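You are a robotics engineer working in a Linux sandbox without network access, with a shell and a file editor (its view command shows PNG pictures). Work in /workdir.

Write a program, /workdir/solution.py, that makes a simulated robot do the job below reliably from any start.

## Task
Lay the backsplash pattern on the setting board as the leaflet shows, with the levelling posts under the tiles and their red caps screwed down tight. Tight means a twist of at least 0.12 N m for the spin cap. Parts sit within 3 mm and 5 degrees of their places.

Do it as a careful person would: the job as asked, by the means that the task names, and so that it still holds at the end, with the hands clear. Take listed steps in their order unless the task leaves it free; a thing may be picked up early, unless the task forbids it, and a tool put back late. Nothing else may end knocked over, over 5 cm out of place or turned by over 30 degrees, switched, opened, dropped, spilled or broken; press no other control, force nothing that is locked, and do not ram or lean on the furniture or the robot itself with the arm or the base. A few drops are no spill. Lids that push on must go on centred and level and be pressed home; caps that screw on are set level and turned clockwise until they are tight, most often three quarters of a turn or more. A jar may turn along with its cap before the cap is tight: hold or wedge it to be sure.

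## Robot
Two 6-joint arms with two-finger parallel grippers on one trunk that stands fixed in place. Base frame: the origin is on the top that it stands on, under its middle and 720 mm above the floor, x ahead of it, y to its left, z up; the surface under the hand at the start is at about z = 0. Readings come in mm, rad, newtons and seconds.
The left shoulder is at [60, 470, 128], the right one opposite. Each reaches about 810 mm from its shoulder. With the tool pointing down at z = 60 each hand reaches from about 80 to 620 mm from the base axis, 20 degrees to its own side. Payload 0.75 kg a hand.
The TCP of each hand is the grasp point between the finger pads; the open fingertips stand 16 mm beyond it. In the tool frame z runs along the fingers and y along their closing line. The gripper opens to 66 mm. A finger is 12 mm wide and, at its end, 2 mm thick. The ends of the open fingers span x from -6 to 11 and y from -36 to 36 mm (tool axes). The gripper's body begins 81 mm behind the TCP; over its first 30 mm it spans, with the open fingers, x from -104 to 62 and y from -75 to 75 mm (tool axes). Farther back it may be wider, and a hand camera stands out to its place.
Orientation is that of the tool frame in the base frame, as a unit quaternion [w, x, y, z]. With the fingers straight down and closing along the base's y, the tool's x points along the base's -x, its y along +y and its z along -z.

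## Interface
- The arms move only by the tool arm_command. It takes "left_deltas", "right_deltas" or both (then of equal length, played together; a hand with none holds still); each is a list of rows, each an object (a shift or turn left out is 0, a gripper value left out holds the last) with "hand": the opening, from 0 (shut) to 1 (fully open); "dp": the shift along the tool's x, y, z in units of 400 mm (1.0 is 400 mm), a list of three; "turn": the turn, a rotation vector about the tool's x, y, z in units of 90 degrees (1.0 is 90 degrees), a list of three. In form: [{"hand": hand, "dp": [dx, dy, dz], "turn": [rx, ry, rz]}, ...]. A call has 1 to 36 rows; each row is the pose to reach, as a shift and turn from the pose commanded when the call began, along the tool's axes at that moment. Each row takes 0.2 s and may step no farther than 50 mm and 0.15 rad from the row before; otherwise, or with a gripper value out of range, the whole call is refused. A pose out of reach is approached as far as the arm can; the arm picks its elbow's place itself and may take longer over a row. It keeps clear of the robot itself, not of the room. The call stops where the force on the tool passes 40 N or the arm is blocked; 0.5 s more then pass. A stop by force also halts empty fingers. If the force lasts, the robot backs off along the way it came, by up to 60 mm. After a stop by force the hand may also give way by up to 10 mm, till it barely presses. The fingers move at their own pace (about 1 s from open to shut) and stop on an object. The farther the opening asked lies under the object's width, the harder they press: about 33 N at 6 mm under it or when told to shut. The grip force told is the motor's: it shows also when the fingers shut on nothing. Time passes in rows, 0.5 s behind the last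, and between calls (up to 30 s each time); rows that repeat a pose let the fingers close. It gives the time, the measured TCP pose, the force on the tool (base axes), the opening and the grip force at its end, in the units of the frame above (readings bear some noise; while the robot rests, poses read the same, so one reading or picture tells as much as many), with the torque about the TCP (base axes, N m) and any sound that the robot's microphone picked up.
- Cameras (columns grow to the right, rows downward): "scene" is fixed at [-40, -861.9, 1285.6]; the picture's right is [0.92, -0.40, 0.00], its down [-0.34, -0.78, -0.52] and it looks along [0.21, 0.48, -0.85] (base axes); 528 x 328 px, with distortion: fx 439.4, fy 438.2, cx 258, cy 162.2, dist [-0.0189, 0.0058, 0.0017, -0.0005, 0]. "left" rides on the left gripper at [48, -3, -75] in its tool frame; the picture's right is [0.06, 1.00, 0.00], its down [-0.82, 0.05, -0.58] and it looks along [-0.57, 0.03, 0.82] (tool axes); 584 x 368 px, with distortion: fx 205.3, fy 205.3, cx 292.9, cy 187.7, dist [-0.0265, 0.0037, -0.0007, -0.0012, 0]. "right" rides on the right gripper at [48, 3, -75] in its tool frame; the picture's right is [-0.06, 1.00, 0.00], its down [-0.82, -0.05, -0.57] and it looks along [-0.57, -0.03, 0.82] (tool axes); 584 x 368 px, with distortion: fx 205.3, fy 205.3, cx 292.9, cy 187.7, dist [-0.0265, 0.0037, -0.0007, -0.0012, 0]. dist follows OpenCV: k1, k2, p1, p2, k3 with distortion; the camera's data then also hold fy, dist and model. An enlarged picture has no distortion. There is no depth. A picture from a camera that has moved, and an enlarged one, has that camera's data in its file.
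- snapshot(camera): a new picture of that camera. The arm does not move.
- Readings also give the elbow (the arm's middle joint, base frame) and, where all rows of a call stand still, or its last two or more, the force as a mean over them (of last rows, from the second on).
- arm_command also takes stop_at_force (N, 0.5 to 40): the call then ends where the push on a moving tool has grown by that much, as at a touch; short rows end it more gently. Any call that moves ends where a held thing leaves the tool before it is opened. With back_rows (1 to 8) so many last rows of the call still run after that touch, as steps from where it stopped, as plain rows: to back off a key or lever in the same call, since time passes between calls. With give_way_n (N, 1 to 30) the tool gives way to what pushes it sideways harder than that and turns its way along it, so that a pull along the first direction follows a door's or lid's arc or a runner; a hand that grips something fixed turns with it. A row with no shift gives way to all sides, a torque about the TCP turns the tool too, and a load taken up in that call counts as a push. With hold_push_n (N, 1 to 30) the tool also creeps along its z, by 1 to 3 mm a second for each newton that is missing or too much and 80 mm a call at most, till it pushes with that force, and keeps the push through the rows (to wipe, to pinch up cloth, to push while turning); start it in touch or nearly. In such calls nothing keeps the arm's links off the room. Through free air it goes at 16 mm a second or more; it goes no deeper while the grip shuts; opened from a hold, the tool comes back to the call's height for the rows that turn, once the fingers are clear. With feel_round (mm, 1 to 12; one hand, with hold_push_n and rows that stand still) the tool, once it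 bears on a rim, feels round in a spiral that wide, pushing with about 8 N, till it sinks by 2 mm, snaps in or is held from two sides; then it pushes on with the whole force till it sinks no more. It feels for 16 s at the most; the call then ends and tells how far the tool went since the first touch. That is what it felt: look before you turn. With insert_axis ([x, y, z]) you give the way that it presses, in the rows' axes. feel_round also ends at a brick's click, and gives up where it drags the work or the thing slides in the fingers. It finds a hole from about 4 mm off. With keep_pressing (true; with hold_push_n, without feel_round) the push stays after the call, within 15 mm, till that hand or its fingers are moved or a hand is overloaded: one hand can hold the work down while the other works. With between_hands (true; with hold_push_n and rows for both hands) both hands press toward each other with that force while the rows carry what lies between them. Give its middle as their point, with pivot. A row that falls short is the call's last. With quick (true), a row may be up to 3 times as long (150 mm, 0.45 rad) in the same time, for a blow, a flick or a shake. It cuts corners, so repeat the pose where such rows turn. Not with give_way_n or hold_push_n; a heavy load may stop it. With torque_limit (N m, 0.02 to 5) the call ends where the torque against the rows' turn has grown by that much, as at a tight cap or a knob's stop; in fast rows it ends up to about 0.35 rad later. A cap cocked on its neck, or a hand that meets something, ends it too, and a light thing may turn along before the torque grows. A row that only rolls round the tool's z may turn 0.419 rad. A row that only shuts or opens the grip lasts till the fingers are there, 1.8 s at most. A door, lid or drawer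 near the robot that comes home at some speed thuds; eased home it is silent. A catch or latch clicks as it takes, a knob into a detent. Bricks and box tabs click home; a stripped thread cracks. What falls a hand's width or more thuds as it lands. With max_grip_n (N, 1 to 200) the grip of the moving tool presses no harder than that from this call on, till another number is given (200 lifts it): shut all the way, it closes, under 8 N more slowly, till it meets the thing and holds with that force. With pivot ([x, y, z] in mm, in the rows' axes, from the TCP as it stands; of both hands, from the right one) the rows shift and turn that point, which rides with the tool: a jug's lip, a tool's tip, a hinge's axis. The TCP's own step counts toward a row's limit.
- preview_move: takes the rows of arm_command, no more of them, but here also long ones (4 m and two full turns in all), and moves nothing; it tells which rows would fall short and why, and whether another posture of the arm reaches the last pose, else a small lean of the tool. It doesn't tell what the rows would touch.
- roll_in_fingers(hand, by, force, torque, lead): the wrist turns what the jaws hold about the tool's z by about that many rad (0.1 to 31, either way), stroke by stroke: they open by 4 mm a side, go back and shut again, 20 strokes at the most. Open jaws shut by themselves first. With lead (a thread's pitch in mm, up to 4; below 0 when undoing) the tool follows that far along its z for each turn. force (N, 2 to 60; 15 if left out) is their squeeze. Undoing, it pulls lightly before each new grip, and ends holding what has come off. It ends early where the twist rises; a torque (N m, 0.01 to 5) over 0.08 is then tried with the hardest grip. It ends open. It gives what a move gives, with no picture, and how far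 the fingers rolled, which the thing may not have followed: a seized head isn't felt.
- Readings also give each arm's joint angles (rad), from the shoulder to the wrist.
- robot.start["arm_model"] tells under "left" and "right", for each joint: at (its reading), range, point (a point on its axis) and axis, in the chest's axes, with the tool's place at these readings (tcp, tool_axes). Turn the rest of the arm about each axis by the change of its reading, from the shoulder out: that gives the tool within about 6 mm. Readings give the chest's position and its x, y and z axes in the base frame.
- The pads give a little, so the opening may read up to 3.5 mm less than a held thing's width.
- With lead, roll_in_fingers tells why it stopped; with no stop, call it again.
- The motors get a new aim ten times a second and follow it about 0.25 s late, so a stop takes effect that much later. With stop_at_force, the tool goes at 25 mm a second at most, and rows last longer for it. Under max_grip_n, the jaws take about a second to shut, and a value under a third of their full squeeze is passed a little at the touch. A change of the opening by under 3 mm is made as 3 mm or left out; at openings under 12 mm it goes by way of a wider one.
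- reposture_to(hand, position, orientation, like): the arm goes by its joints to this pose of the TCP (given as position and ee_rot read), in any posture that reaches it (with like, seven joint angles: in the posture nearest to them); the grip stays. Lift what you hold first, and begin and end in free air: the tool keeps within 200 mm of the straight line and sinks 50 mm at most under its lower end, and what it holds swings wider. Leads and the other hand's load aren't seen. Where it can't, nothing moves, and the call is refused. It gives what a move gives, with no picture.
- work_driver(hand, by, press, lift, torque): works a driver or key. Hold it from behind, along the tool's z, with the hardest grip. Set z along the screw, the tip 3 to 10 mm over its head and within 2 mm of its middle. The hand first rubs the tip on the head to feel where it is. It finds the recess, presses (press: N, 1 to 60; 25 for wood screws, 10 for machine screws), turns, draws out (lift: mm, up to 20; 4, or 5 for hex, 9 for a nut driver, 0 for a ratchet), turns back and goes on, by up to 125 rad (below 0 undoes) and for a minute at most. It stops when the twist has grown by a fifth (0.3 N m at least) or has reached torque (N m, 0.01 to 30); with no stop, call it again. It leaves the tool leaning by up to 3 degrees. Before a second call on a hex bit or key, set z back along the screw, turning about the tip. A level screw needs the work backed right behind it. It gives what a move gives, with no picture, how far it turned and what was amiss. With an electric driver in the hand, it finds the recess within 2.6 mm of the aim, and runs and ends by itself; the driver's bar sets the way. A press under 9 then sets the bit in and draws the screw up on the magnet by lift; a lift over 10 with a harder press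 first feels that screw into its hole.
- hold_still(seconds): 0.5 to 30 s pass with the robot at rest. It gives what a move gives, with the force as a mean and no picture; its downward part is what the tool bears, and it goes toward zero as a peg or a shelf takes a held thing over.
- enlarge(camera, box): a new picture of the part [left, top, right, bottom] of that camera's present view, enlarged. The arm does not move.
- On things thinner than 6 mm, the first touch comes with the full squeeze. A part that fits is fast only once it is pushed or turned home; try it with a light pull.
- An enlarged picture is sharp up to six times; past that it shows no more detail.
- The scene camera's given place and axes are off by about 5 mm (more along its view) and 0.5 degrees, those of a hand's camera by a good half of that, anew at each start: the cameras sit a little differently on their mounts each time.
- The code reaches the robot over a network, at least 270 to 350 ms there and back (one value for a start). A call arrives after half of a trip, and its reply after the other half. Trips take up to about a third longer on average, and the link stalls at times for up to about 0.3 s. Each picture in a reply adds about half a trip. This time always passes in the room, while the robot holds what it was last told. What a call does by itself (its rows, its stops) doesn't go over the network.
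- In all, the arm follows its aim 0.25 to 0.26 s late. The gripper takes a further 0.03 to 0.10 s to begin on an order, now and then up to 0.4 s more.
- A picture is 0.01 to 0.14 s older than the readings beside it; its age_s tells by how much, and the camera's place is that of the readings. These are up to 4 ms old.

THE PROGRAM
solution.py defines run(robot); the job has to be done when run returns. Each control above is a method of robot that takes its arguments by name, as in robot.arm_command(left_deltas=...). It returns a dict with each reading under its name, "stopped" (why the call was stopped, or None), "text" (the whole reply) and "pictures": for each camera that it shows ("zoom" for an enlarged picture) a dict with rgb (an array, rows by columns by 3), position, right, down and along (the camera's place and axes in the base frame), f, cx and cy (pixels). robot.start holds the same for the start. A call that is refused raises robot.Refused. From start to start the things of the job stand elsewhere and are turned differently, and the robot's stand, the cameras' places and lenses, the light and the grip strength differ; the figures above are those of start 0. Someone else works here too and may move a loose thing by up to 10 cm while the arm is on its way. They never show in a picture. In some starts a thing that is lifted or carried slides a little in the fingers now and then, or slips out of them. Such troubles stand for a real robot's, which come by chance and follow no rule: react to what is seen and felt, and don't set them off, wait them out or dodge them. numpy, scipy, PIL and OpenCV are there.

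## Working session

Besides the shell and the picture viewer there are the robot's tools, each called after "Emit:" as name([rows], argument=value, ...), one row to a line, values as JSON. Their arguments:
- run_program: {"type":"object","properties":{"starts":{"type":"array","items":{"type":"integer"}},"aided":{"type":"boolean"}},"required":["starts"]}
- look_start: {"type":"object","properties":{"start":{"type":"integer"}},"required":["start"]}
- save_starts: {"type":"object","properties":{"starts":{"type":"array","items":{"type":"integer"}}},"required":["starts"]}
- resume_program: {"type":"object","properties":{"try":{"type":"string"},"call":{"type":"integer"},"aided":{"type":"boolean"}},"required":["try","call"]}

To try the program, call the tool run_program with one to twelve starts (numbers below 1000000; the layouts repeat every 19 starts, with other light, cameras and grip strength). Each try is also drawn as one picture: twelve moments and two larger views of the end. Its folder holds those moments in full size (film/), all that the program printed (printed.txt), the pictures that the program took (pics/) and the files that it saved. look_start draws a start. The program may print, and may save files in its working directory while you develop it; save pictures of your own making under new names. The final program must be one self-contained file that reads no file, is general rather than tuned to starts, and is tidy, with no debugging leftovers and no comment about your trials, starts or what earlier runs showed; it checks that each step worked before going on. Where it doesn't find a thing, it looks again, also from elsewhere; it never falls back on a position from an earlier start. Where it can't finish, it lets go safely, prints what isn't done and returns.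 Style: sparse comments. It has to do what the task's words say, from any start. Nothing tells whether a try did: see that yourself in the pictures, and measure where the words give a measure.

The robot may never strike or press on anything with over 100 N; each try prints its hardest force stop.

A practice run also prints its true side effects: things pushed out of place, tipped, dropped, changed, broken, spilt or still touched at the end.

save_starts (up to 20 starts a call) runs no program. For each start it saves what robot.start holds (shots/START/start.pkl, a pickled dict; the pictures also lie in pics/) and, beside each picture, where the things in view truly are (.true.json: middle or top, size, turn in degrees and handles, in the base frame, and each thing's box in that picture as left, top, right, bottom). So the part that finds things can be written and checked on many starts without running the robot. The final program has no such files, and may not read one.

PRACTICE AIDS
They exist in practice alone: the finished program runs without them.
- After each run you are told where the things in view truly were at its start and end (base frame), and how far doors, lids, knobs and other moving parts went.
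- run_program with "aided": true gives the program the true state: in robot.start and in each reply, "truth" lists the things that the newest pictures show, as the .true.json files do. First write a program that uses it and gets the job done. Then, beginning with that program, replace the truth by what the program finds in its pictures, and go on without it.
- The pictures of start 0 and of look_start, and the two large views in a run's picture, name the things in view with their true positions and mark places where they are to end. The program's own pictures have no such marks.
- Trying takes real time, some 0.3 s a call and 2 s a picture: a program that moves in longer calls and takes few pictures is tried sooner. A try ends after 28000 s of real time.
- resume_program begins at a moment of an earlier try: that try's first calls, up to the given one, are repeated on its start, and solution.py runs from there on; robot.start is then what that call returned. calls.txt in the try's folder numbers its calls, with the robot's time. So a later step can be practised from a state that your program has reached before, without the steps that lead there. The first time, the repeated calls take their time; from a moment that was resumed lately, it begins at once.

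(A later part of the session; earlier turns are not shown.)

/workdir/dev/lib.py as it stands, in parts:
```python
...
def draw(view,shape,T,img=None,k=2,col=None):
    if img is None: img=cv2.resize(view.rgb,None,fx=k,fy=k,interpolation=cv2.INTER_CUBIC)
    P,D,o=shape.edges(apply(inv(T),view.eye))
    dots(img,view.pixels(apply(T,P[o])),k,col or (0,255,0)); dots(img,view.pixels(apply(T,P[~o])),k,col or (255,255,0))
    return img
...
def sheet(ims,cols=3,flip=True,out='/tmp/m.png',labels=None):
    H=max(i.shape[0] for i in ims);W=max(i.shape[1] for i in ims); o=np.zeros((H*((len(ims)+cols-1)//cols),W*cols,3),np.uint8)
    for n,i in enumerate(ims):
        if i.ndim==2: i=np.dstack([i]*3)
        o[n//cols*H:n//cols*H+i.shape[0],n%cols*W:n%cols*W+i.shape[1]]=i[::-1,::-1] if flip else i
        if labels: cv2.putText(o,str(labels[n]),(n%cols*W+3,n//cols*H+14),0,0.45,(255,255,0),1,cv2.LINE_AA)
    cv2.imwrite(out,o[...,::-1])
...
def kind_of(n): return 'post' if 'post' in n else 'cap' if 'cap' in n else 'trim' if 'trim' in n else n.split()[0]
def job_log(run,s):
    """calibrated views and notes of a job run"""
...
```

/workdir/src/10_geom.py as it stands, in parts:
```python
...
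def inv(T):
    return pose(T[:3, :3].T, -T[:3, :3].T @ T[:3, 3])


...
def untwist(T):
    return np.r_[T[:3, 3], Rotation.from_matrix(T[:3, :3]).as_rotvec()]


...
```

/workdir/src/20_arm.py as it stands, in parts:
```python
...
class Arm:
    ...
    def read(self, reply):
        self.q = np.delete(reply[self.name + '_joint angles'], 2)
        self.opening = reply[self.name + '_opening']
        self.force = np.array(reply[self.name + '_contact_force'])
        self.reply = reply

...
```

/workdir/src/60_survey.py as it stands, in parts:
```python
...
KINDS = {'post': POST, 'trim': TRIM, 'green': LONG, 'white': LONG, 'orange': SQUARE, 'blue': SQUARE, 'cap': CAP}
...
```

```bash
cd /workdir; grep -E "CHECK|down|turn|creep|end|laid|shut" runs/011_start14/out.txt | sed 's/joints allow[^"]*//; s/\["[a-z]* "\]//; s/, {})/)/; s/the commanded pose is now the measured one//' | cut -c1-230 | head -150
```

```text
CHECKPOINT 14 call 1
    down t 1060 q5 0.190 lag -0.003 tz [0.22, 0.34, 0.05] [ 1.27 -0.47  9.47] f 16.3 o 23.4 [] []
    turn t 1064 q5 1.976 lag 0.011 tz [-0.3, 0.05, 0.12] [-0.56 -2.91 10.58] f 13.3 o 23.4 [] []
    turn t 1066 q5 2.698 lag 0.013 tz [0.24, 0.3, 0.13] [-0.86 -2.42 10.  ] f 16.3 o 23.4 [] []
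    shut t 1073 q5 -2.704 lag -0.001 tz [0.14, 0.23, 0.0] [-0.71  0.84  1.07] f 6.5 o 23.1 [] []
    turn t 1076 q5 -0.909 lag 0.004 tz [-0.17, -0.22, 0.02] [0.83 0.13 1.05] f 1.3 o 23.1 [] []
    turn t 1078 q5 0.894 lag 0.001 tz [0.11, -0.01, 0.01] [-0.77 -1.96  0.74] f 4.2 o 23.1 [] []
    turn t 1081 q5 2.686 lag 0.009 tz [0.12, 0.28, 0.11] [-1.03  0.4  -0.39] f 4.5 o 23.1 [] []
    shut t 1087 q5 -2.695 lag -0.001 tz [-0.06, 0.09, -0.02] [ 0.12  0.15 -0.4 ] f 3.3 o 23.1 [] []
    turn t 1090 q5 -0.902 lag 0.006 tz [0.08, 0.14, 0.13] [ 0.4   0.09 -0.42] f 1.1 o 23.1 [] []
    turn t 1093 q5 0.901 lag 0.003 tz [0.05, -0.04, 0.02] [-1.24 -1.2  -1.38] f 2.4 o 23.1 [] []
    turn t 1096 q5 2.702 lag 0.001 tz [0.26, 0.14, 0.03] [-0.85  0.07 -1.66] f 2.3 o 23.1 [] []
    shut t 1102 q5 -2.697 lag -0.005 tz [-0.22, -0.03, 0.02] [-0.41  1.01 -2.22] f -0.7 o 23.7 [] []
    turn t 1104 q5 -0.911 lag 0.009 tz [0.12, 0.18, 0.09] [-0.36  0.17 -2.36] f -0.2 o 23.4 [] []
    turn t 1107 q5 0.890 lag 0.008 tz [0.02, 0.11, 0.06] [ 0.01 -0.44 -2.28] f 0.6 o 23.4 [] []
    turn t 1110 q5 2.688 lag 0.010 tz [-0.47, -0.22, 0.07] [-0.51 -0.52 -2.27] f 0.1 o 23.4 [] []
    shut t 1116 q5 -2.688 lag -0.007 tz [-0.29, -0.24, -0.08] [-1.13  0.72 -2.83] f -0.2 o 24.3 [] []
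    turn t 1119 q5 -0.904 lag 0.009 tz [-0.04, 0.16, 0.09] [ 0.42  0.02 -2.86] f 0.0 o 24.3 [] []
    turn t 1121 q5 0.026 lag -0.000 tz [0.1, 0.18, -0.09] [-2.    1.83 -2.79] f 0.6 o 24.0 [] ['stopped in row 7 (left hand): the torque grew by the amount asked; ']
      creep t 1122 q5 0.024 lag 0.052 tz [-0.03, -0.09, 0.3] [-1.84  1.93 -2.79] f 1.4 o 24.0 [] []
      creep t 1123 q5 0.058 lag 0.068 tz [-0.34, -0.17, 0.45] [-2.2   2.18 -2.78] f 2.7 o 24.0 [] []
    end t 1124 q5 0.112 lag 0.014 tz [0.26, 0.17, 0.06] [-1.8   1.49 -2.8 ] f 0.5 o 39.9 [] []
  laid share 0.95 [ 0.29  0.35 -0.62  0.23 -0.69 -0.  ]
CHECKPOINT 15 call 54
    down t 1164 q5 -0.175 lag 0.002 tz [-0.41, 0.18, 0.0] [0.91 1.37 5.54] f 11.8 o 23.7 [([303.0, -105.0, 55.0], 173.0, 2)] []
    turn t 1168 q5 1.607 lag 0.020 tz [-0.39, 0.0, 0.03] [1.64 0.09 4.43] f 10.1 o 23.4 [([303.0, -106.0, 54.0], 74.0, 1)] []
    turn t 1170 q5 2.702 lag 0.018 tz [-0.15, 0.19, -0.02] [ 0.87 -0.08  3.71] f 7.5 o 23.4 [([303.0, -106.0, 54.0], 12.0, 0)] []
    shut t 1176 q5 -2.698 lag 0.011 tz [-0.07, -0.08, -0.02] [-0.25 -0.16 -0.48] f 2.4 o 23.1 [([303.0, -106.0, 54.0], 10.0, 0)] []
    turn t 1179 q5 -0.897 lag 0.010 tz [-0.13, 0.28, -0.05] [-0.62  0.09 -0.48] f 0.9 o 23.1 [([301.0, -106.0, 54.0], -93.0, 0)] []
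    turn t 1182 q5 0.894 lag 0.019 tz [0.09, -0.24, 0.09] [ 0.64 -0.42 -1.37] f -0.2 o 23.1 [([302.0, -106.0, 53.0], 164.0, 1)] []
    turn t 1185 q5 2.695 lag 0.018 tz [0.22, -0.15, 0.03] [ 0.39 -0.78 -1.92] f 0.2 o 23.1 [([303.0, -106.0, 52.0], 61.0, 1)] []
    shut t 1191 q5 -2.700 lag 0.011 tz [-0.04, -0.1, 0.03] [-1.14  0.23 -1.92] f 0.3 o 24.0 [([302.0, -105.0, 52.0], 61.0, 1)] []
    turn t 1194 q5 -0.909 lag 0.020 tz [-0.21, -0.02, 0.08] [-0.78 -0.16 -2.8 ] f -0.3 o 24.0 [([302.0, -107.0, 52.0], -42.0, 1)] []
    turn t 1197 q5 0.894 lag 0.017 tz [-0.23, -0.01, 0.05] [ 0.14 -0.24 -2.25] f 0.6 o 24.0 [([301.0, -106.0, 52.0], -145.0, 1)] []
    turn t 1200 q5 2.695 lag 0.016 tz [-0.08, -0.1, 0.08] [-0.37 -0.33 -3.08] f -0.3 o 24.0 [([302.0, -105.0, 51.0], 111.0, 2)] []
    shut t 1206 q5 -2.693 lag 0.004 tz [0.38, -0.09, -0.04] [-0.78 -0.16 -2.8 ] f 0.1 o 24.6 [([301.0, -106.0, 50.0], 113.0, 0)] []
    turn t 1210 q5 -0.909 lag 0.020 tz [-0.23, 0.0, 0.06] [-0.78 -0.16 -2.8 ] f 0.8 o 24.6 [([301.0, -106.0, 50.0], 10.0, 1)] []
    turn t 1213 q5 0.895 lag 0.016 tz [0.27, -0.25, 0.05] [-0.45 -0.45 -3.24] f 0.8 o 24.6 [([302.0, -106.0, 50.0], -93.0, 1)] []
    turn t 1215 q5 2.663 lag 0.048 tz [0.22, -0.21, 0.32] [-0.14 -0.66 -3.24] f 0.4 o 24.6 [([302.0, -106.0, 50.0], 165.0, 0)] []
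    shut t 1222 q5 -2.697 lag 0.011 tz [-0.02, -0.16, 0.0] [-0.57  0.16 -2.69] f 2.3 o 24.9 [([302.0, -106.0, 49.0], 166.0, 0)] []
    turn t 1223 q5 -2.635 lag 0.000 tz [-0.02, -0.07, 0.06] [ 0.95  0.05 -3.25] f 0.0 o 23.7 [([302.0, -106.0, 49.0], 179.0, 0)] ['stopped in row 3 (right hand): the torque grew by the amount asked; ']
      creep t 1224 q5 -2.599 lag 0.014 tz [0.44, -0.06, 0.05] [ 0.3   0.01 -3.25] f 0.2 o 23.7 [([301.0, -106.0, 49.0], 177.0, 0)] []
      creep t 1225 q5 -2.553 lag 0.018 tz [-0.01, 0.01, 0.16] [ 1.03 -0.48 -3.25] f 1.1 o 23.7 [([301.0, -106.0, 49.0], 174.0, 0)] []
      creep t 1226 q5 -2.498 lag 0.013 tz [0.2, 0.1, 0.07] [ 0.45 -0.09 -3.25] f -0.8 o 23.4 [([301.0, -106.0, 49.0], 172.0, 0)] []
      creep t 1227 q5 -2.459 lag 0.024 tz [0.02, -0.17, 0.19] [ 0.45 -0.09 -3.25] f 0.1 o 23.4 [([301.0, -106.0, 49.0], 171.0, 0)] []
      creep t 1228 q5 -2.417 lag 0.032 tz [0.19, -0.27, 0.24] [ 0.45 -0.09 -3.25] f 0.0 o 23.4 [([301.0, -106.0, 49.0], 169.0, 0)] []
      creep t 1229 q5 -2.372 lag 0.037 tz [0.18, -0.24, 0.28] [ 0.3   0.01 -3.25] f -0.3 o 23.4 [([302.0, -106.0, 49.0], 168.0, 0)] []
      creep t 1230 q5 -2.327 lag 0.042 tz [0.21, -0.25, 0.38] [ 0.08 -0.32 -3.24] f -0.7 o 23.1 [([302.0, -106.0, 49.0], 167.0, 0)] []
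      creep t 1231 q5 -2.286 lag 0.051 tz [0.19, -0.25, 0.42] [-0.45 -0.45 -3.24] f -0.8 o 23.1 [([302.0, -106.0, 49.0], 166.0, 0)] []
      creep t 1232 q5 -2.241 lag 0.056 tz [-0.2, 0.27, 0.35] [ 0.51 -0.61 -3.24] f 1.4 o 23.1 [([302.0, -106.0, 49.0], 165.0, 0)] []
      creep t 1234 q5 -2.185 lag 0.050 tz [0.0, 0.11, 0.4] [ 0.48 -0.59 -3.24] f -0.1 o 23.4 [([302.0, -106.0, 49.0], 163.0, 0)] []
    shut t 1238 q5 -2.691 lag 0.001 tz [-0.28, 0.04, 0.0] [-0.45 -0.45 -3.24] f -0.3 o 24.9 [([302.0, -106.0, 49.0], 164.0, 0)] []
    turn t 1239 q5 -2.642 lag 0.000 tz [-0.25, -0.09, -0.04] [-0.23 -0.12 -3.24] f -1.2 o 24.6 [([302.0, -106.0, 49.0], 173.0, 0)] ['stopped in row 2 (right hand): the torque grew by the amount asked; ']
      creep t 1240 q5 -2.609 lag 0.017 tz [0.0, -0.16, 0.12] [ 0.51 -0.61 -3.24] f -0.2 o 24.3 [([302.0, -106.0, 49.0], 171.0, 0)] []
      creep t 1241 q5 -2.566 lag 0.024 tz [0.32, -0.07, 0.07] [ 1.17 -0.28 -2.7 ] f -0.2 o 24.0 [([301.0, -107.0, 49.0], 171.0, 0)] []
      creep t 1242 q5 -2.522 lag 0.030 tz [0.21, -0.29, 0.19] [ 0.64 -0.41 -2.69] f 0.1 o 24.0 [([301.0, -106.0, 49.0], 170.0, 0)] []
      creep t 1243 q5 -2.473 lag 0.031 tz [0.07, -0.16, 0.17] [ 0.64 -0.41 -2.69] f 0.6 o 23.4 [([301.0, -106.0, 49.0], 170.0, 0)] []
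      creep t 1244 q5 -2.419 lag 0.027 tz [-0.1, 0.01, 0.14] [ 0.21 -0.13 -2.69] f 0.6 o 23.4 [([301.0, -106.0, 49.0], 169.0, 0)] []
      creep t 1245 q5 -2.381 lag 0.039 tz [0.17, -0.26, 0.25] [ 0.95 -0.62 -2.69] f 0.2 o 23.4 [([302.0, -106.0, 49.0], 168.0, 0)] []
      creep t 1246 q5 -2.339 lag 0.047 tz [0.2, -0.23, 0.4] [ 0.95 -0.62 -2.69] f -0.4 o 23.1 [([302.0, -106.0, 49.0], 167.0, 0)] []
      creep t 1248 q5 -2.293 lag 0.051 tz [-0.26, 0.24, 0.29] [ 1.17 -0.28 -2.7 ] f 3.9 o 23.1 [([302.0, -106.0, 49.0], 166.0, 0)] []
      creep t 1248 q5 -2.248 lag 0.056 tz [-0.2, 0.32, 0.32] [ 1.17 -0.28 -2.7 ] f 1.8 o 23.4 [([302.0, -106.0, 49.0], 165.0, 0)] []
      creep t 1250 q5 -2.203 lag 0.061 tz [0.26, -0.08, 0.48] [ 1.17 -0.28 -2.7 ] f 0.1 o 23.4 [([302.0, -106.0, 49.0], 164.0, 0)] []
    shut t 1253 q5 -2.697 lag 0.014 tz [0.04, -0.14, -0.03] [ 0.56  0.13 -2.7 ] f -0.4 o 24.9 [([302.0, -106.0, 49.0], 164.0, 0)] []
    turn t 1255 q5 -2.595 lag 0.000 tz [-0.12, -0.08, -0.02] [ 0.86 -0.08 -2.7 ] f -0.2 o 24.0 [([302.0, -107.0, 49.0], 173.0, 0)] ['stopped in row 3 (right hand): the torque grew by the amount asked; ']
      creep t 1256 q5 -2.569 lag 0.024 tz [0.39, -0.03, 0.09] [ 0.59  0.11 -2.7 ] f -0.1 o 24.0 [([301.0, -106.0, 49.0], 171.0, 0)] []
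      creep t 1257 q5 -2.534 lag 0.039 tz [0.16, -0.27, 0.26] [ 0.59  0.11 -2.7 ] f -0.8 o 24.0 [([301.0, -106.0, 49.0], 170.0, 0)] []
      creep t 1258 q5 -2.478 lag 0.033 tz [-0.1, -0.08, 0.17] [ 1.32 -0.39 -2.7 ] f 0.7 o 23.7 [([301.0, -106.0, 49.0], 170.0, 0)] []
      creep t 1259 q5 -2.431 lag 0.036 tz [0.2, -0.29, 0.22] [ 0.95 -0.62 -2.69] f -0.7 o 23.4 [([302.0, -106.0, 49.0], 170.0, 0)] []
      creep t 1260 q5 -2.388 lag 0.043 tz [0.2, -0.31, 0.31] [ 1.3  -0.09 -2.15] f 0.7 o 23.4 [([302.0, -106.0, 49.0], 169.0, 0)] []
      creep t 1261 q5 -2.340 lag 0.045 tz [0.16, -0.25, 0.33] [ 1.03  0.1  -2.15] f -0.1 o 23.1 [([302.0, -106.0, 49.0], 167.0, 0)] []
      creep t 1262 q5 -2.295 lag 0.050 tz [-0.23, 0.29, 0.24] [ 1.03  0.1  -2.15] f 4.1 o 23.1 [([302.0, -106.0, 49.0], 167.0, 0)] []
      creep t 1263 q5 -2.255 lag 0.060 tz [0.2, -0.12, 0.43] [ 1.03  0.1  -2.15] f -0.5 o 23.1 [([302.0, -106.0, 49.0], 166.0, 0)] []
      creep t 1264 q5 -2.206 lag 0.061 tz [0.03, 0.03, 0.41] [ 1.25  0.43 -2.15] f 1.1 o 23.4 [([302.0, -106.0, 49.0], 165.0, 0)] []
      creep t 1265 q5 -2.166 lag 0.071 tz [-0.08, 0.07, 0.47] [ 1.98 -0.06 -2.15] f 1.0 o 23.4 [([302.0, -106.0, 49.0], 164.0, 0)] []
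    shut t 1269 q5 -2.698 lag 0.015 tz [0.17, 0.12, -0.03] [ 0.87  0.53 -3.03] f 0.8 o 24.9 [([301.0, -106.0, 49.0], 164.0, 0)] []
    turn t 1270 q5 -2.632 lag 0.000 tz [-0.21, 0.04, -0.19] [ 3.55  0.09 -2.15] f -0.4 o 24.3 [([302.0, -107.0, 49.0], 169.0, 0)] ['stopped in row 2 (right hand): the torque grew by the amount asked; ']
      creep t 1272 q5 -2.615 lag 0.033 tz [0.23, 0.04, 0.02] [ 2.23  0.98 -2.15] f 0.7 o 24.3 [([301.0, -107.0, 49.0], 168.0, 0)] []
      creep t 1273 q5 -2.580 lag 0.048 tz [0.24, -0.01, 0.2] [ 3.08  0.26 -3.03] f -0.2 o 24.0 [([301.0, -106.0, 49.0], 168.0, 0)] []
      creep t 1274 q5 -2.531 lag 0.049 tz [0.02, -0.18, 0.3] [ 3.08  0.26 -3.03] f 0.2 o 23.7 [([302.0, -106.0, 49.0], 168.0, 0)] []
      creep t 1275 q5 -2.478 lag 0.046 tz [-0.15, -0.04, 0.19] [ 4.03  0.1  -3.03] f 0.6 o 23.4 [([301.0, -106.0, 49.0], 168.0, 0)] []
      creep t 1276 q5 -2.431 lag 0.049 tz [0.06, -0.17, 0.3] [ 4.03  0.1  -3.03] f 0.6 o 23.4 [([302.0, -106.0, 49.0], 168.0, 0)] []
      creep t 1277 q5 -2.381 lag 0.049 tz [0.01, -0.03, 0.28] [ 3.8   0.4  -2.15] f 1.7 o 23.4 [([302.0, -106.0, 49.0], 168.0, 0)] []
      creep t 1278 q5 -2.335 lag 0.053 tz [0.02, -0.09, 0.27] [ 3.8   0.4  -2.15] f 2.4 o 23.1 [([302.0, -106.0, 49.0], 168.0, 0)] []
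      creep t 1279 q5 -2.290 lag 0.058 tz [0.19, -0.18, 0.34] [ 3.44 -0.13 -2.7 ] f -0.3 o 23.1 [([302.0, -106.0, 49.0], 167.0, 0)] []
      creep t 1280 q5 -2.241 lag 0.059 tz [0.25, -0.16, 0.34] [ 3.22 -0.46 -2.7 ] f 1.3 o 23.1 [([302.0, -106.0, 49.0], 166.0, 0)] []
      creep t 1281 q5 -2.197 lag 0.065 tz [0.28, -0.06, 0.35] [ 3.22 -0.46 -2.7 ] f 0.2 o 23.4 [([302.0, -106.0, 49.0], 165.0, 0)] []
    shut t 1285 q5 -2.697 lag 0.026 tz [0.28, 0.01, 0.0] [ 1.69  1.1  -2.15] f 0.6 o 24.9 [([302.0, -106.0, 49.0], 165.0, 0)] []
    turn t 1286 q5 -2.662 lag 0.000 tz [-0.01, 0.11, -0.07] [ 4.15  0.93 -1.6 ] f -0.4 o 23.4 [([301.0, -107.0, 50.0], 174.0, 1)] ['stopped in row 2 (right hand): the torque grew by the amount asked; ']
      creep t 1287 q5 -2.639 lag 0.027 tz [-0.24, 0.14, 0.12] [ 4.15  0.93 -1.6 ] f 2.0 o 23.4 [([301.0, -107.0, 50.0], 173.0, 1)] []
      creep t 1288 q5 -2.599 lag 0.037 tz [-0.25, 0.2, 0.11] [ 4.89  0.44 -1.6 ] f 1.2 o 23.1 [([301.0, -107.0, 50.0], 171.0, 1)] []
      creep t 1290 q5 -2.557 lag 0.045 tz [-0.31, 0.22, 0.2] [ 4.89  0.44 -1.6 ] f 0.1 o 23.1 [([301.0, -107.0, 50.0], 168.0, 1)] []
      creep t 1291 q5 -2.512 lag 0.050 tz [-0.06, 0.16, 0.24] [ 5.11  0.77 -1.6 ] f 0.5 o 23.1 [([301.0, -107.0, 50.0], 168.0, 1)] []
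      creep t 1292 q5 -2.459 lag 0.047 tz [-0.21, 0.32, 0.23] [ 5.7   0.85 -1.59] f 0.5 o 22.8 [([301.0, -107.0, 50.0], 167.0, 1)] []
      creep t 1293 q5 -2.417 lag 0.055 tz [0.29, -0.15, 0.37] [ 5.7   0.85 -1.59] f -0.1 o 22.8 [([301.0, -107.0, 50.0], 166.0, 1)] []
      creep t 1294 q5 -2.367 lag 0.055 tz [-0.13, 0.28, 0.29] [ 6.44  0.35 -1.59] f -0.1 o 22.8 [([301.0, -107.0, 50.0], 165.0, 1)] []
      creep t 1295 q5 -2.295 lag 0.033 tz [0.29, -0.28, 0.16] [ 7.47 -0.36 -1.59] f -0.1 o 22.5 [([301.0, -107.0, 50.0], 166.0, 1)] []
      creep t 1296 q5 -2.276 lag 0.064 tz [0.37, -0.1, 0.39] [ 7.65 -0.1  -1.31] f 0.2 o 22.5 [([301.0, -107.0, 50.0], 164.0, 1)] []
      creep t 1297 q5 -2.236 lag 0.074 tz [0.48, -0.16, 0.5] [ 7.43 -0.43 -1.32] f -0.5 o 22.5 [([301.0, -107.0, 50.0], 162.0, 1)] []
    shut t 1301 q5 -2.695 lag 0.011 tz [0.04, 0.16, -0.04] [ 2.66  1.22 -1.6 ] f 0.6 o 24.3 [([301.0, -107.0, 49.0], 163.0, 0)] []
    end t 1303 q5 -2.695 lag 0.011 tz [-0.31, 0.05, 0.03] [ 2.35  1.43 -1.6 ] f 2.3 o 40.2 [([301.0, -107.0, 49.0], 163.0, 0)] []
  laid share 0.93 [-0.72  0.35 -0.33  0.1  -0.14  0.  ]
CHECKPOINT 16 call 169
    down t 1374 q5 0.185 lag 0.001 tz [-0.26, 0.23, -0.04] [0.22 0.41 6.18] f 11.1 o 23.1 [([356.0, -52.0, 55.0], 157.0, 1)] []
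    turn t 1377 q5 1.976 lag 0.010 tz [-0.48, 0.2, 0.0] [ 0.17 -1.1   4.98] f 8.9 o 23.1 [([356.0, -52.0, 54.0], 54.0, 1)] []
    turn t 1379 q5 2.698 lag 0.012 tz [0.15, -0.14, 0.05] [ 0.29 -0.94  4.99] f 4.6 o 23.1 [([356.0, -52.0, 54.0], 13.0, 1)] []
    shut t 1385 q5 -2.697 lag 0.009 tz [-0.29, 0.14, 0.01] [-0.59  0.28 -0.06] f 5.5 o 23.7 [([356.0, -52.0, 54.0], 13.0, 1)] []
    turn t 1388 q5 -0.902 lag 0.014 tz [0.17, -0.18, 0.04] [-0.75 -0.96 -1.11] f 1.1 o 23.7 [([356.0, -53.0, 53.0], -91.0, 1)] []
    turn t 1390 q5 0.902 lag 0.010 tz [0.3, -0.21, -0.01] [ 0.08 -1.56 -1.11] f -0.1 o 23.4 [([356.0, -53.0, 53.0], 164.0, 2)] []
    turn t 1393 q5 2.700 lag 0.010 tz [-0.41, 0.31, -0.01] [-1.76 -1.37 -2.14] f 2.7 o 23.4 [([355.0, -53.0, 52.0], 61.0, 2)] []
    shut t 1399 q5 -2.700 lag 0.010 tz [0.08, -0.17, 0.01] [-1.29  0.18 -1.55] f -0.3 o 24.0 [([354.0, -52.0, 52.0], 60.0, 1)] []
    turn t 1402 q5 -0.904 lag 0.014 tz [0.04, -0.05, 0.02] [-0.43 -0.5  -2.06] f 0.1 o 23.7 [([356.0, -53.0, 52.0], -43.0, 1)] []
    turn t 1405 q5 0.899 lag 0.011 tz [-0.14, 0.04, 0.01] [-0.17 -1.58 -2.65] f 0.9 o 23.7 [([356.0, -53.0, 51.0], -148.0, 1)] []
    turn t 1407 q5 2.695 lag 0.015 tz [-0.05, -0.02, 0.05] [-1.16 -1.2  -2.07] f 0.0 o 23.4 [([355.0, -54.0, 51.0], 109.0, 2)] []
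    shut t 1414 q5 -2.700 lag 0.010 tz [-0.35, 0.16, -0.02] [-1.63 -0.52 -3.1 ] f 1.0 o 24.6 [([355.0, -52.0, 50.0], 110.0, 1)] []
    turn t 1416 q5 -0.901 lag 0.011 tz [-0.15, 0.14, 0.02] [-1.   -0.97 -3.1 ] f -0.3 o 24.6 [([355.0, -53.0, 50.0], 7.0, 1)] []
    turn t 1419 q5 0.904 lag 0.006 tz [-0.28, 0.24, 0.02] [-1.08 -1.08 -3.68] f 1.4 o 24.6 [([355.0, -53.0, 49.0], -97.0, 1)] []
    turn t 1423 q5 2.686 lag 0.020 tz [0.11, 0.01, 0.12] [-0.97 -0.92 -3.68] f -0.1 o 24.6 [([355.0, -53.0, 49.0], 161.0, 0)] []
    shut t 1430 q5 -2.700 lag 0.009 tz [-0.32, 0.09, -0.02] [-1.32 -0.75 -3.1 ] f 1.5 o 24.9 [([355.0, -53.0, 49.0], 161.0, 0)] []
    turn t 1431 q5 -2.416 lag 0.000 tz [0.04, -0.19, -0.01] [-1.32 -0.75 -3.1 ] f 0.4 o 24.9 [([355.0, -53.0, 49.0], 155.0, 0)] ['stopped in row 3 (right hand): the torque grew by the amount asked; ']
      creep t 1432 q5 -2.393 lag 0.027 tz [-0.39, 0.2, 0.09] [-1.32 -0.75 -3.1 ] f 3.1 o 24.9 [([355.0, -53.0, 49.0], 153.0, 0)] []
      creep t 1433 q5 -2.347 lag 0.031 tz [-0.23, 0.14, 0.18] [-1.32 -0.75 -3.1 ] f 1.6 o 24.9 [([355.0, -53.0, 49.0], 151.0, 0)] []
      creep t 1434 q5 -2.295 lag 0.029 tz [-0.18, 0.17, 0.14] [-1.09 -0.42 -3.1 ] f 1.1 o 24.6 [([355.0, -53.0, 49.0], 151.0, 0)] []
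      creep t 1435 q5 -2.236 lag 0.020 tz [-0.38, 0.17, 0.02] [-0.13 -0.85 -3.09] f 2.3 o 24.0 [([355.0, -53.0, 49.0], 151.0, 0)] []
      creep t 1436 q5 -2.190 lag 0.024 tz [-0.24, 0.0, 0.16] [ 0.34 -1.19 -3.09] f 2.4 o 23.7 [([355.0, -53.0, 49.0], 151.0, 0)] []
      creep t 1438 q5 -2.138 lag 0.022 tz [-0.25, 0.2, 0.11] [ 0.23 -1.35 -3.1 ] f 1.8 o 23.4 [([355.0, -53.0, 49.0], 151.0, 0)] []
      creep t 1438 q5 -2.100 lag 0.034 tz [-0.15, 0.03, 0.22] [ 0.23 -1.35 -3.1 ] f 1.3 o 23.4 [([355.0, -53.0, 49.0], 150.0, 0)] []
      creep t 1440 q5 -2.056 lag 0.040 tz [-0.02, 0.04, 0.26] [ 0.23 -1.35 -3.1 ] f 1.7 o 23.1 [([355.0, -53.0, 49.0], 149.0, 0)] []
      creep t 1441 q5 -2.007 lag 0.041 tz [-0.04, 0.08, 0.34] [ 0.23 -1.35 -3.1 ] f 1.2 o 23.1 [([355.0, -53.0, 49.0], 147.0, 0)] []
      creep t 1442 q5 -1.967 lag 0.051 tz [0.04, -0.01, 0.38] [ 0.23 -1.35 -3.1 ] f -0.2 o 23.1 [([355.0, -53.0, 49.0], 146.0, 0)] []
    shut t 1446 q5 -2.697 lag 0.004 tz [-0.35, 0.18, -0.02] [-0.97 -0.92 -3.68] f 2.7 o 23.4 [([355.0, -53.0, 49.0], 146.0, 0)] []
    turn t 1447 q5 -2.601 lag 0.000 tz [0.06, -0.22, -0.3] [-0.21 -0.97 -3.68] f -0.2 o 23.4 [([355.0, -53.0, 49.0], 137.0, 0)] ['stopped in row 3 (right hand): the torque grew by the amount asked; ']
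      creep t 1448 q5 -2.602 lag 0.051 tz [0.07, 0.33, 0.11] [-0.74 -0.59 -3.68] f 2.5 o 23.1 [([355.0, -53.0, 49.0], 137.0, 0)] []
      creep t 1449 q5 -2.578 lag 0.077 tz [-0.23, 0.24, 0.32] [-0.35 -0.38 -3.67] f 1.5 o 23.1 [([355.0, -53.0, 49.0], 136.0, 0)] []
      creep t 1450 q5 -2.536 lag 0.085 tz [-0.02, 0.09, 0.44] [-0.35 -0.38 -3.67] f 0.3 o 23.4 [([355.0, -53.0, 49.0], 136.0, 0)] []
      creep t 1451 q5 -2.480 lag 0.079 tz [-0.19, 0.29, 0.4] [ 0.72 -0.65 -3.67] f 2.6 o 23.4 [([355.0, -53.0, 49.0], 136.0, 0)] []
      creep t 1452 q5 -2.435 lag 0.084 tz [0.3, -0.24, 0.45] [ 0.72 -0.65 -3.67] f 0.4 o 23.7 [([355.0, -53.0, 49.0], 136.0, 0)] []
      creep t 1454 q5 -2.377 lag 0.076 tz [-0.24, 0.32, 0.34] [ 1.16 -0.71 -3.66] f 0.7 o 24.0 [([355.0, -53.0, 49.0], 135.0, 0)] []
      creep t 1454 q5 -2.330 lag 0.079 tz [0.4, -0.19, 0.42] [ 1.47 -0.27 -3.07] f -0.1 o 24.0 [([355.0, -53.0, 49.0], 135.0, 0)] []
      creep t 1456 q5 -2.281 lag 0.080 tz [-0.08, 0.22, 0.38] [ 2.31 -0.87 -3.07] f 1.1 o 24.3 [([355.0, -53.0, 49.0], 135.0, 0)] []
      creep t 1457 q5 -2.220 lag 0.069 tz [0.32, -0.11, 0.34] [ 3.15 -1.48 -3.07] f 0.4 o 24.0 [([355.0, -53.0, 49.0], 135.0, 0)] []
      creep t 1458 q5 -2.196 lag 0.095 tz [0.23, 0.0, 0.51] [ 3.15 -1.48 -3.07] f 0.5 o 24.0 [([355.0, -53.0, 49.0], 135.0, 0)] []
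    shut t 1462 q5 -2.698 lag 0.035 tz [-0.29, 0.19, 0.0] [ 0.73 -0.31 -2.5 ] f 4.3 o 23.7 [([355.0, -53.0, 49.0], 135.0, 0)] []
    turn t 1463 q5 -2.546 lag 0.000 tz [-0.39, 0.08, -0.24] [ 0.88 -0.1  -3.08] f 4.2 o 23.4 [([355.0, -53.0, 49.0], 135.0, 0)] ['stopped in row 3 (right hand): the torque grew by the amount asked; ']
      creep t 1464 q5 -2.545 lag 0.049 tz [0.24, -0.32, 0.22] [ 0.88 -0.1  -3.08] f -0.7 o 23.1 [([355.0, -53.0, 49.0], 135.0, 0)] []
      creep t 1465 q5 -2.510 lag 0.064 tz [-0.31, 0.26, 0.28] [ 0.88 -0.1  -3.08] f 4.9 o 23.4 [([355.0, -53.0, 49.0], 135.0, 0)] []
      creep t 1466 q5 -2.475 lag 0.079 tz [0.2, -0.12, 0.44] [ 0.88 -0.1  -3.08] f 0.0 o 23.4 [([355.0, -53.0, 49.0], 134.0, 0)] []
      creep t 1467 q5 -2.414 lag 0.068 tz [-0.29, 0.29, 0.33] [ 1.99 -0.65 -3.08] f 2.2 o 23.4 [([355.0, -53.0, 49.0], 134.0, 0)] []
      creep t 1468 q5 -2.368 lag 0.072 tz [0.23, -0.13, 0.42] [ 2.23 -0.32 -3.07] f -0.8 o 23.7 [([355.0, -53.0, 49.0], 134.0, 0)] []
      creep t 1469 q5 -2.320 lag 0.074 tz [0.28, -0.11, 0.41] [ 3.15 -0.81 -2.49] f -0.6 o 23.7 [([355.0, -53.0, 49.0], 134.0, 0)] []
```

```bash
cd /workdir; grep -c heard runs/011_start14/out.txt; grep -E "creep" runs/011_start14/out.txt | awk '{print $11}' | sort -n | tail -3
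cat > /tmp/a.py <<'E'
exec(open('/workdir/dev/lib.py').read())
ims=[];lab=[]
for s in (14,3,1,11):
    log,arms,B,notes,views=job_log('010',s); seen={}
    for i,k,r,v in notes:
        if k=='hand' and r[0]!='post': seen[id(v)]=(r,v,r[2]<.8 or id(v) in seen,'h')
        if k=='laid' and r[0] not in('cap',):
            o=untwist(inv(r[3])@r[1]); tr=[t for t in v.truth or [] if kind_of(t['name'])==r[0] and np.hypot(*(np.array(t['centre'][:2])-r[3][:2,3]))<25]
            z=[t['foot_top_z'][0]-(19 if r[0]=='post' else 22) for t in tr],[t['tilt'] for t in tr]
            bad=any(a>0 for a in z[0]+z[1]); seen[id(v)]=(r,v,bad or r[2]<.6,'L%s'%(z,))
    for r,v,bad,t in seen.values():
        if bad: ims.append(draw(v,KINDS[r[0]],r[1],k=1)); lab.append('%d %d %s %s %.2f'%(s,v.index,t,r[0],r[2]))
print(lab); sheet([cv2.resize(i,None,fx=.8,fy=.8,interpolation=3) for i in ims[:20]],4,labels=lab)
E
python3 /tmp/a.py
```

```text
0
0.51]
0.55]
0.56]
['14 140 L([-1.0], [9]) post 0.46', '14 180 L([-1.0], [8]) post 0.73', '14 390 h white 0.89', '14 448 h white 0.74', '3 261 h trim 0.98', '3 332 h orange 0.79', '3 343 L([0.0], [0]) orange 0.49', '3 518 L([12.0, 0.0], [0, 0]) white 0.54', '1 197 h trim 0.69', '1 201 h trim 0.77', '1 243 L([0.0], [2]) trim 0.78', '1 283 h orange 0.63', '1 288 h orange 0.65', '1 301 L([0.0], [0]) orange 0.58', '1 446 h blue 0.53', '1 450 h blue 0.66', '1 461 L([0.0], [5]) blue 0.91', '1 478 h white 0.78', '1 617 h orange 0.66', '1 673 h cap 0.60', '11 179 h trim 0.78', '11 196 L([0.0], [13]) trim 0.50', '11 224 L([0.0], [2]) trim 0.92', '11 343 h blue 0.73', '11 346 h blue 0.75']
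```

View /tmp/m.png

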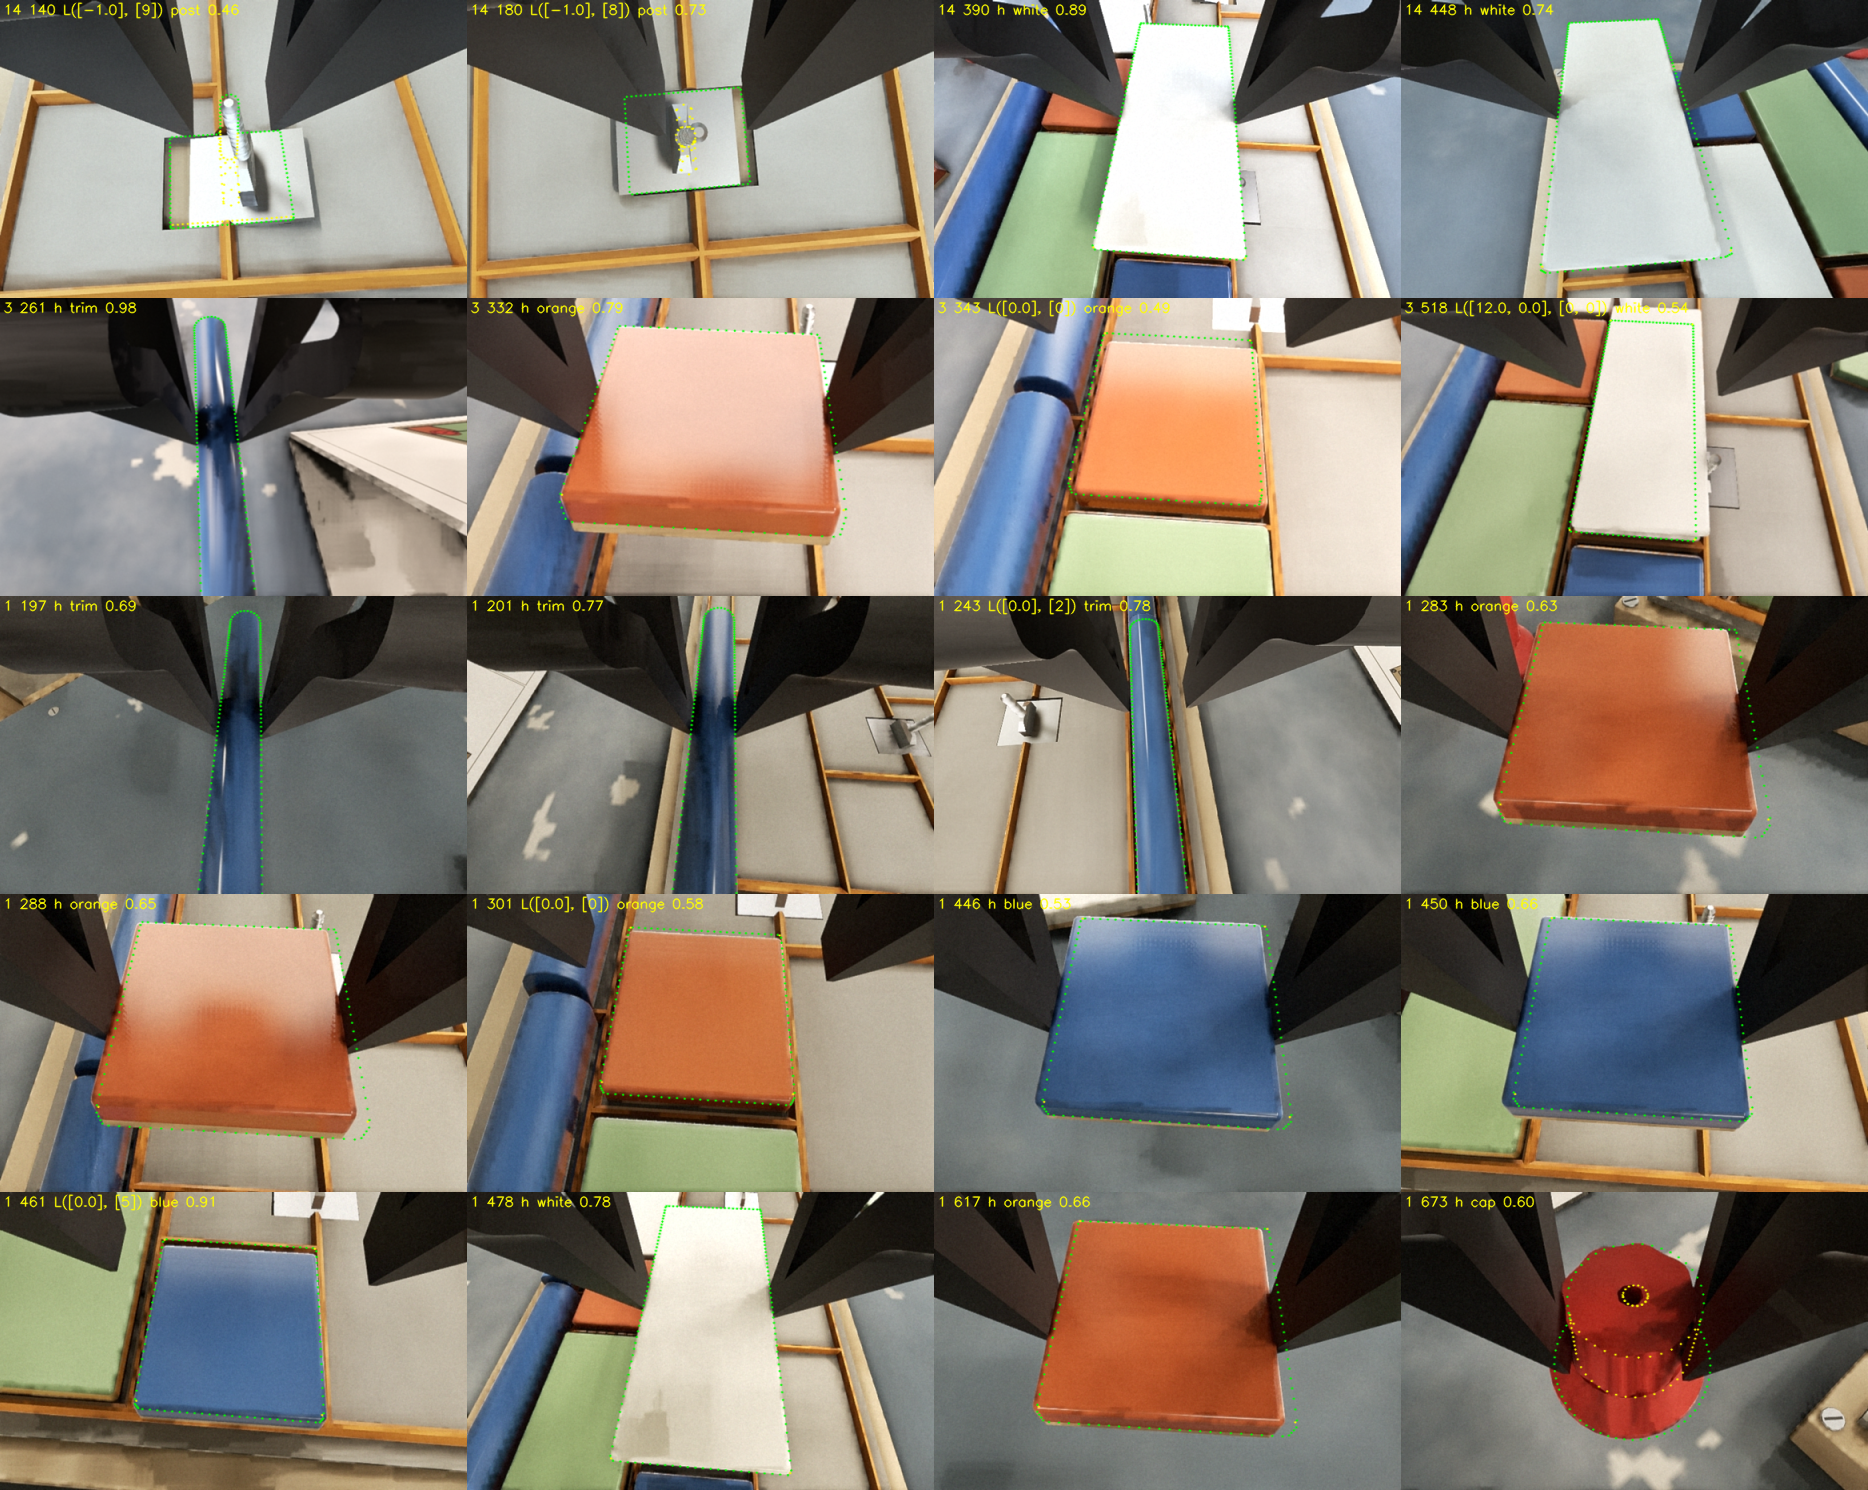

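```bash
cd /workdir; ls; wc -l src/* dev/*.py; cat dev/mk.sh
```

```text
dev
pics
runs
shots
solution.py
src
start0
    71 src/10_geom.py
   189 src/20_arm.py
    92 src/30_shapes.py
   158 src/40_view.py
    95 src/45_board.py
    56 src/50_calib.py
    43 src/55_parts.py
   170 src/60_survey.py
   149 src/70_plan.py
    14 src/75_pattern.py
   326 src/80_job.py
    17 dev/ana1.py
    36 dev/ana2.py
    28 dev/ana3.py
    29 dev/ana4.py
    27 dev/ana5.py
    11 dev/ana6.py
    33 dev/base.py
    11 dev/draw.py
    43 dev/e1.py
    18 dev/ik0.py
    11 dev/j1.py
    29 dev/kin0.py
    58 dev/lib.py
    15 dev/mont.py
    24 dev/p2.py
    34 dev/p3.py
    27 dev/p4.py
    11 dev/p5.py
    54 dev/p6.py
    16 dev/p7.py
    12 dev/p8.py
    25 dev/rec.py
     9 dev/recal.py
    96 dev/vis0.py
  2037 total
#!/bin/bash
# mk.sh probe.py : solution = src + rec + probe
cd /workdir; cat src/*.py dev/rec.py "$@" > solution.py; python3 -c "import ast;ast.parse(open('solution.py').read())"
```

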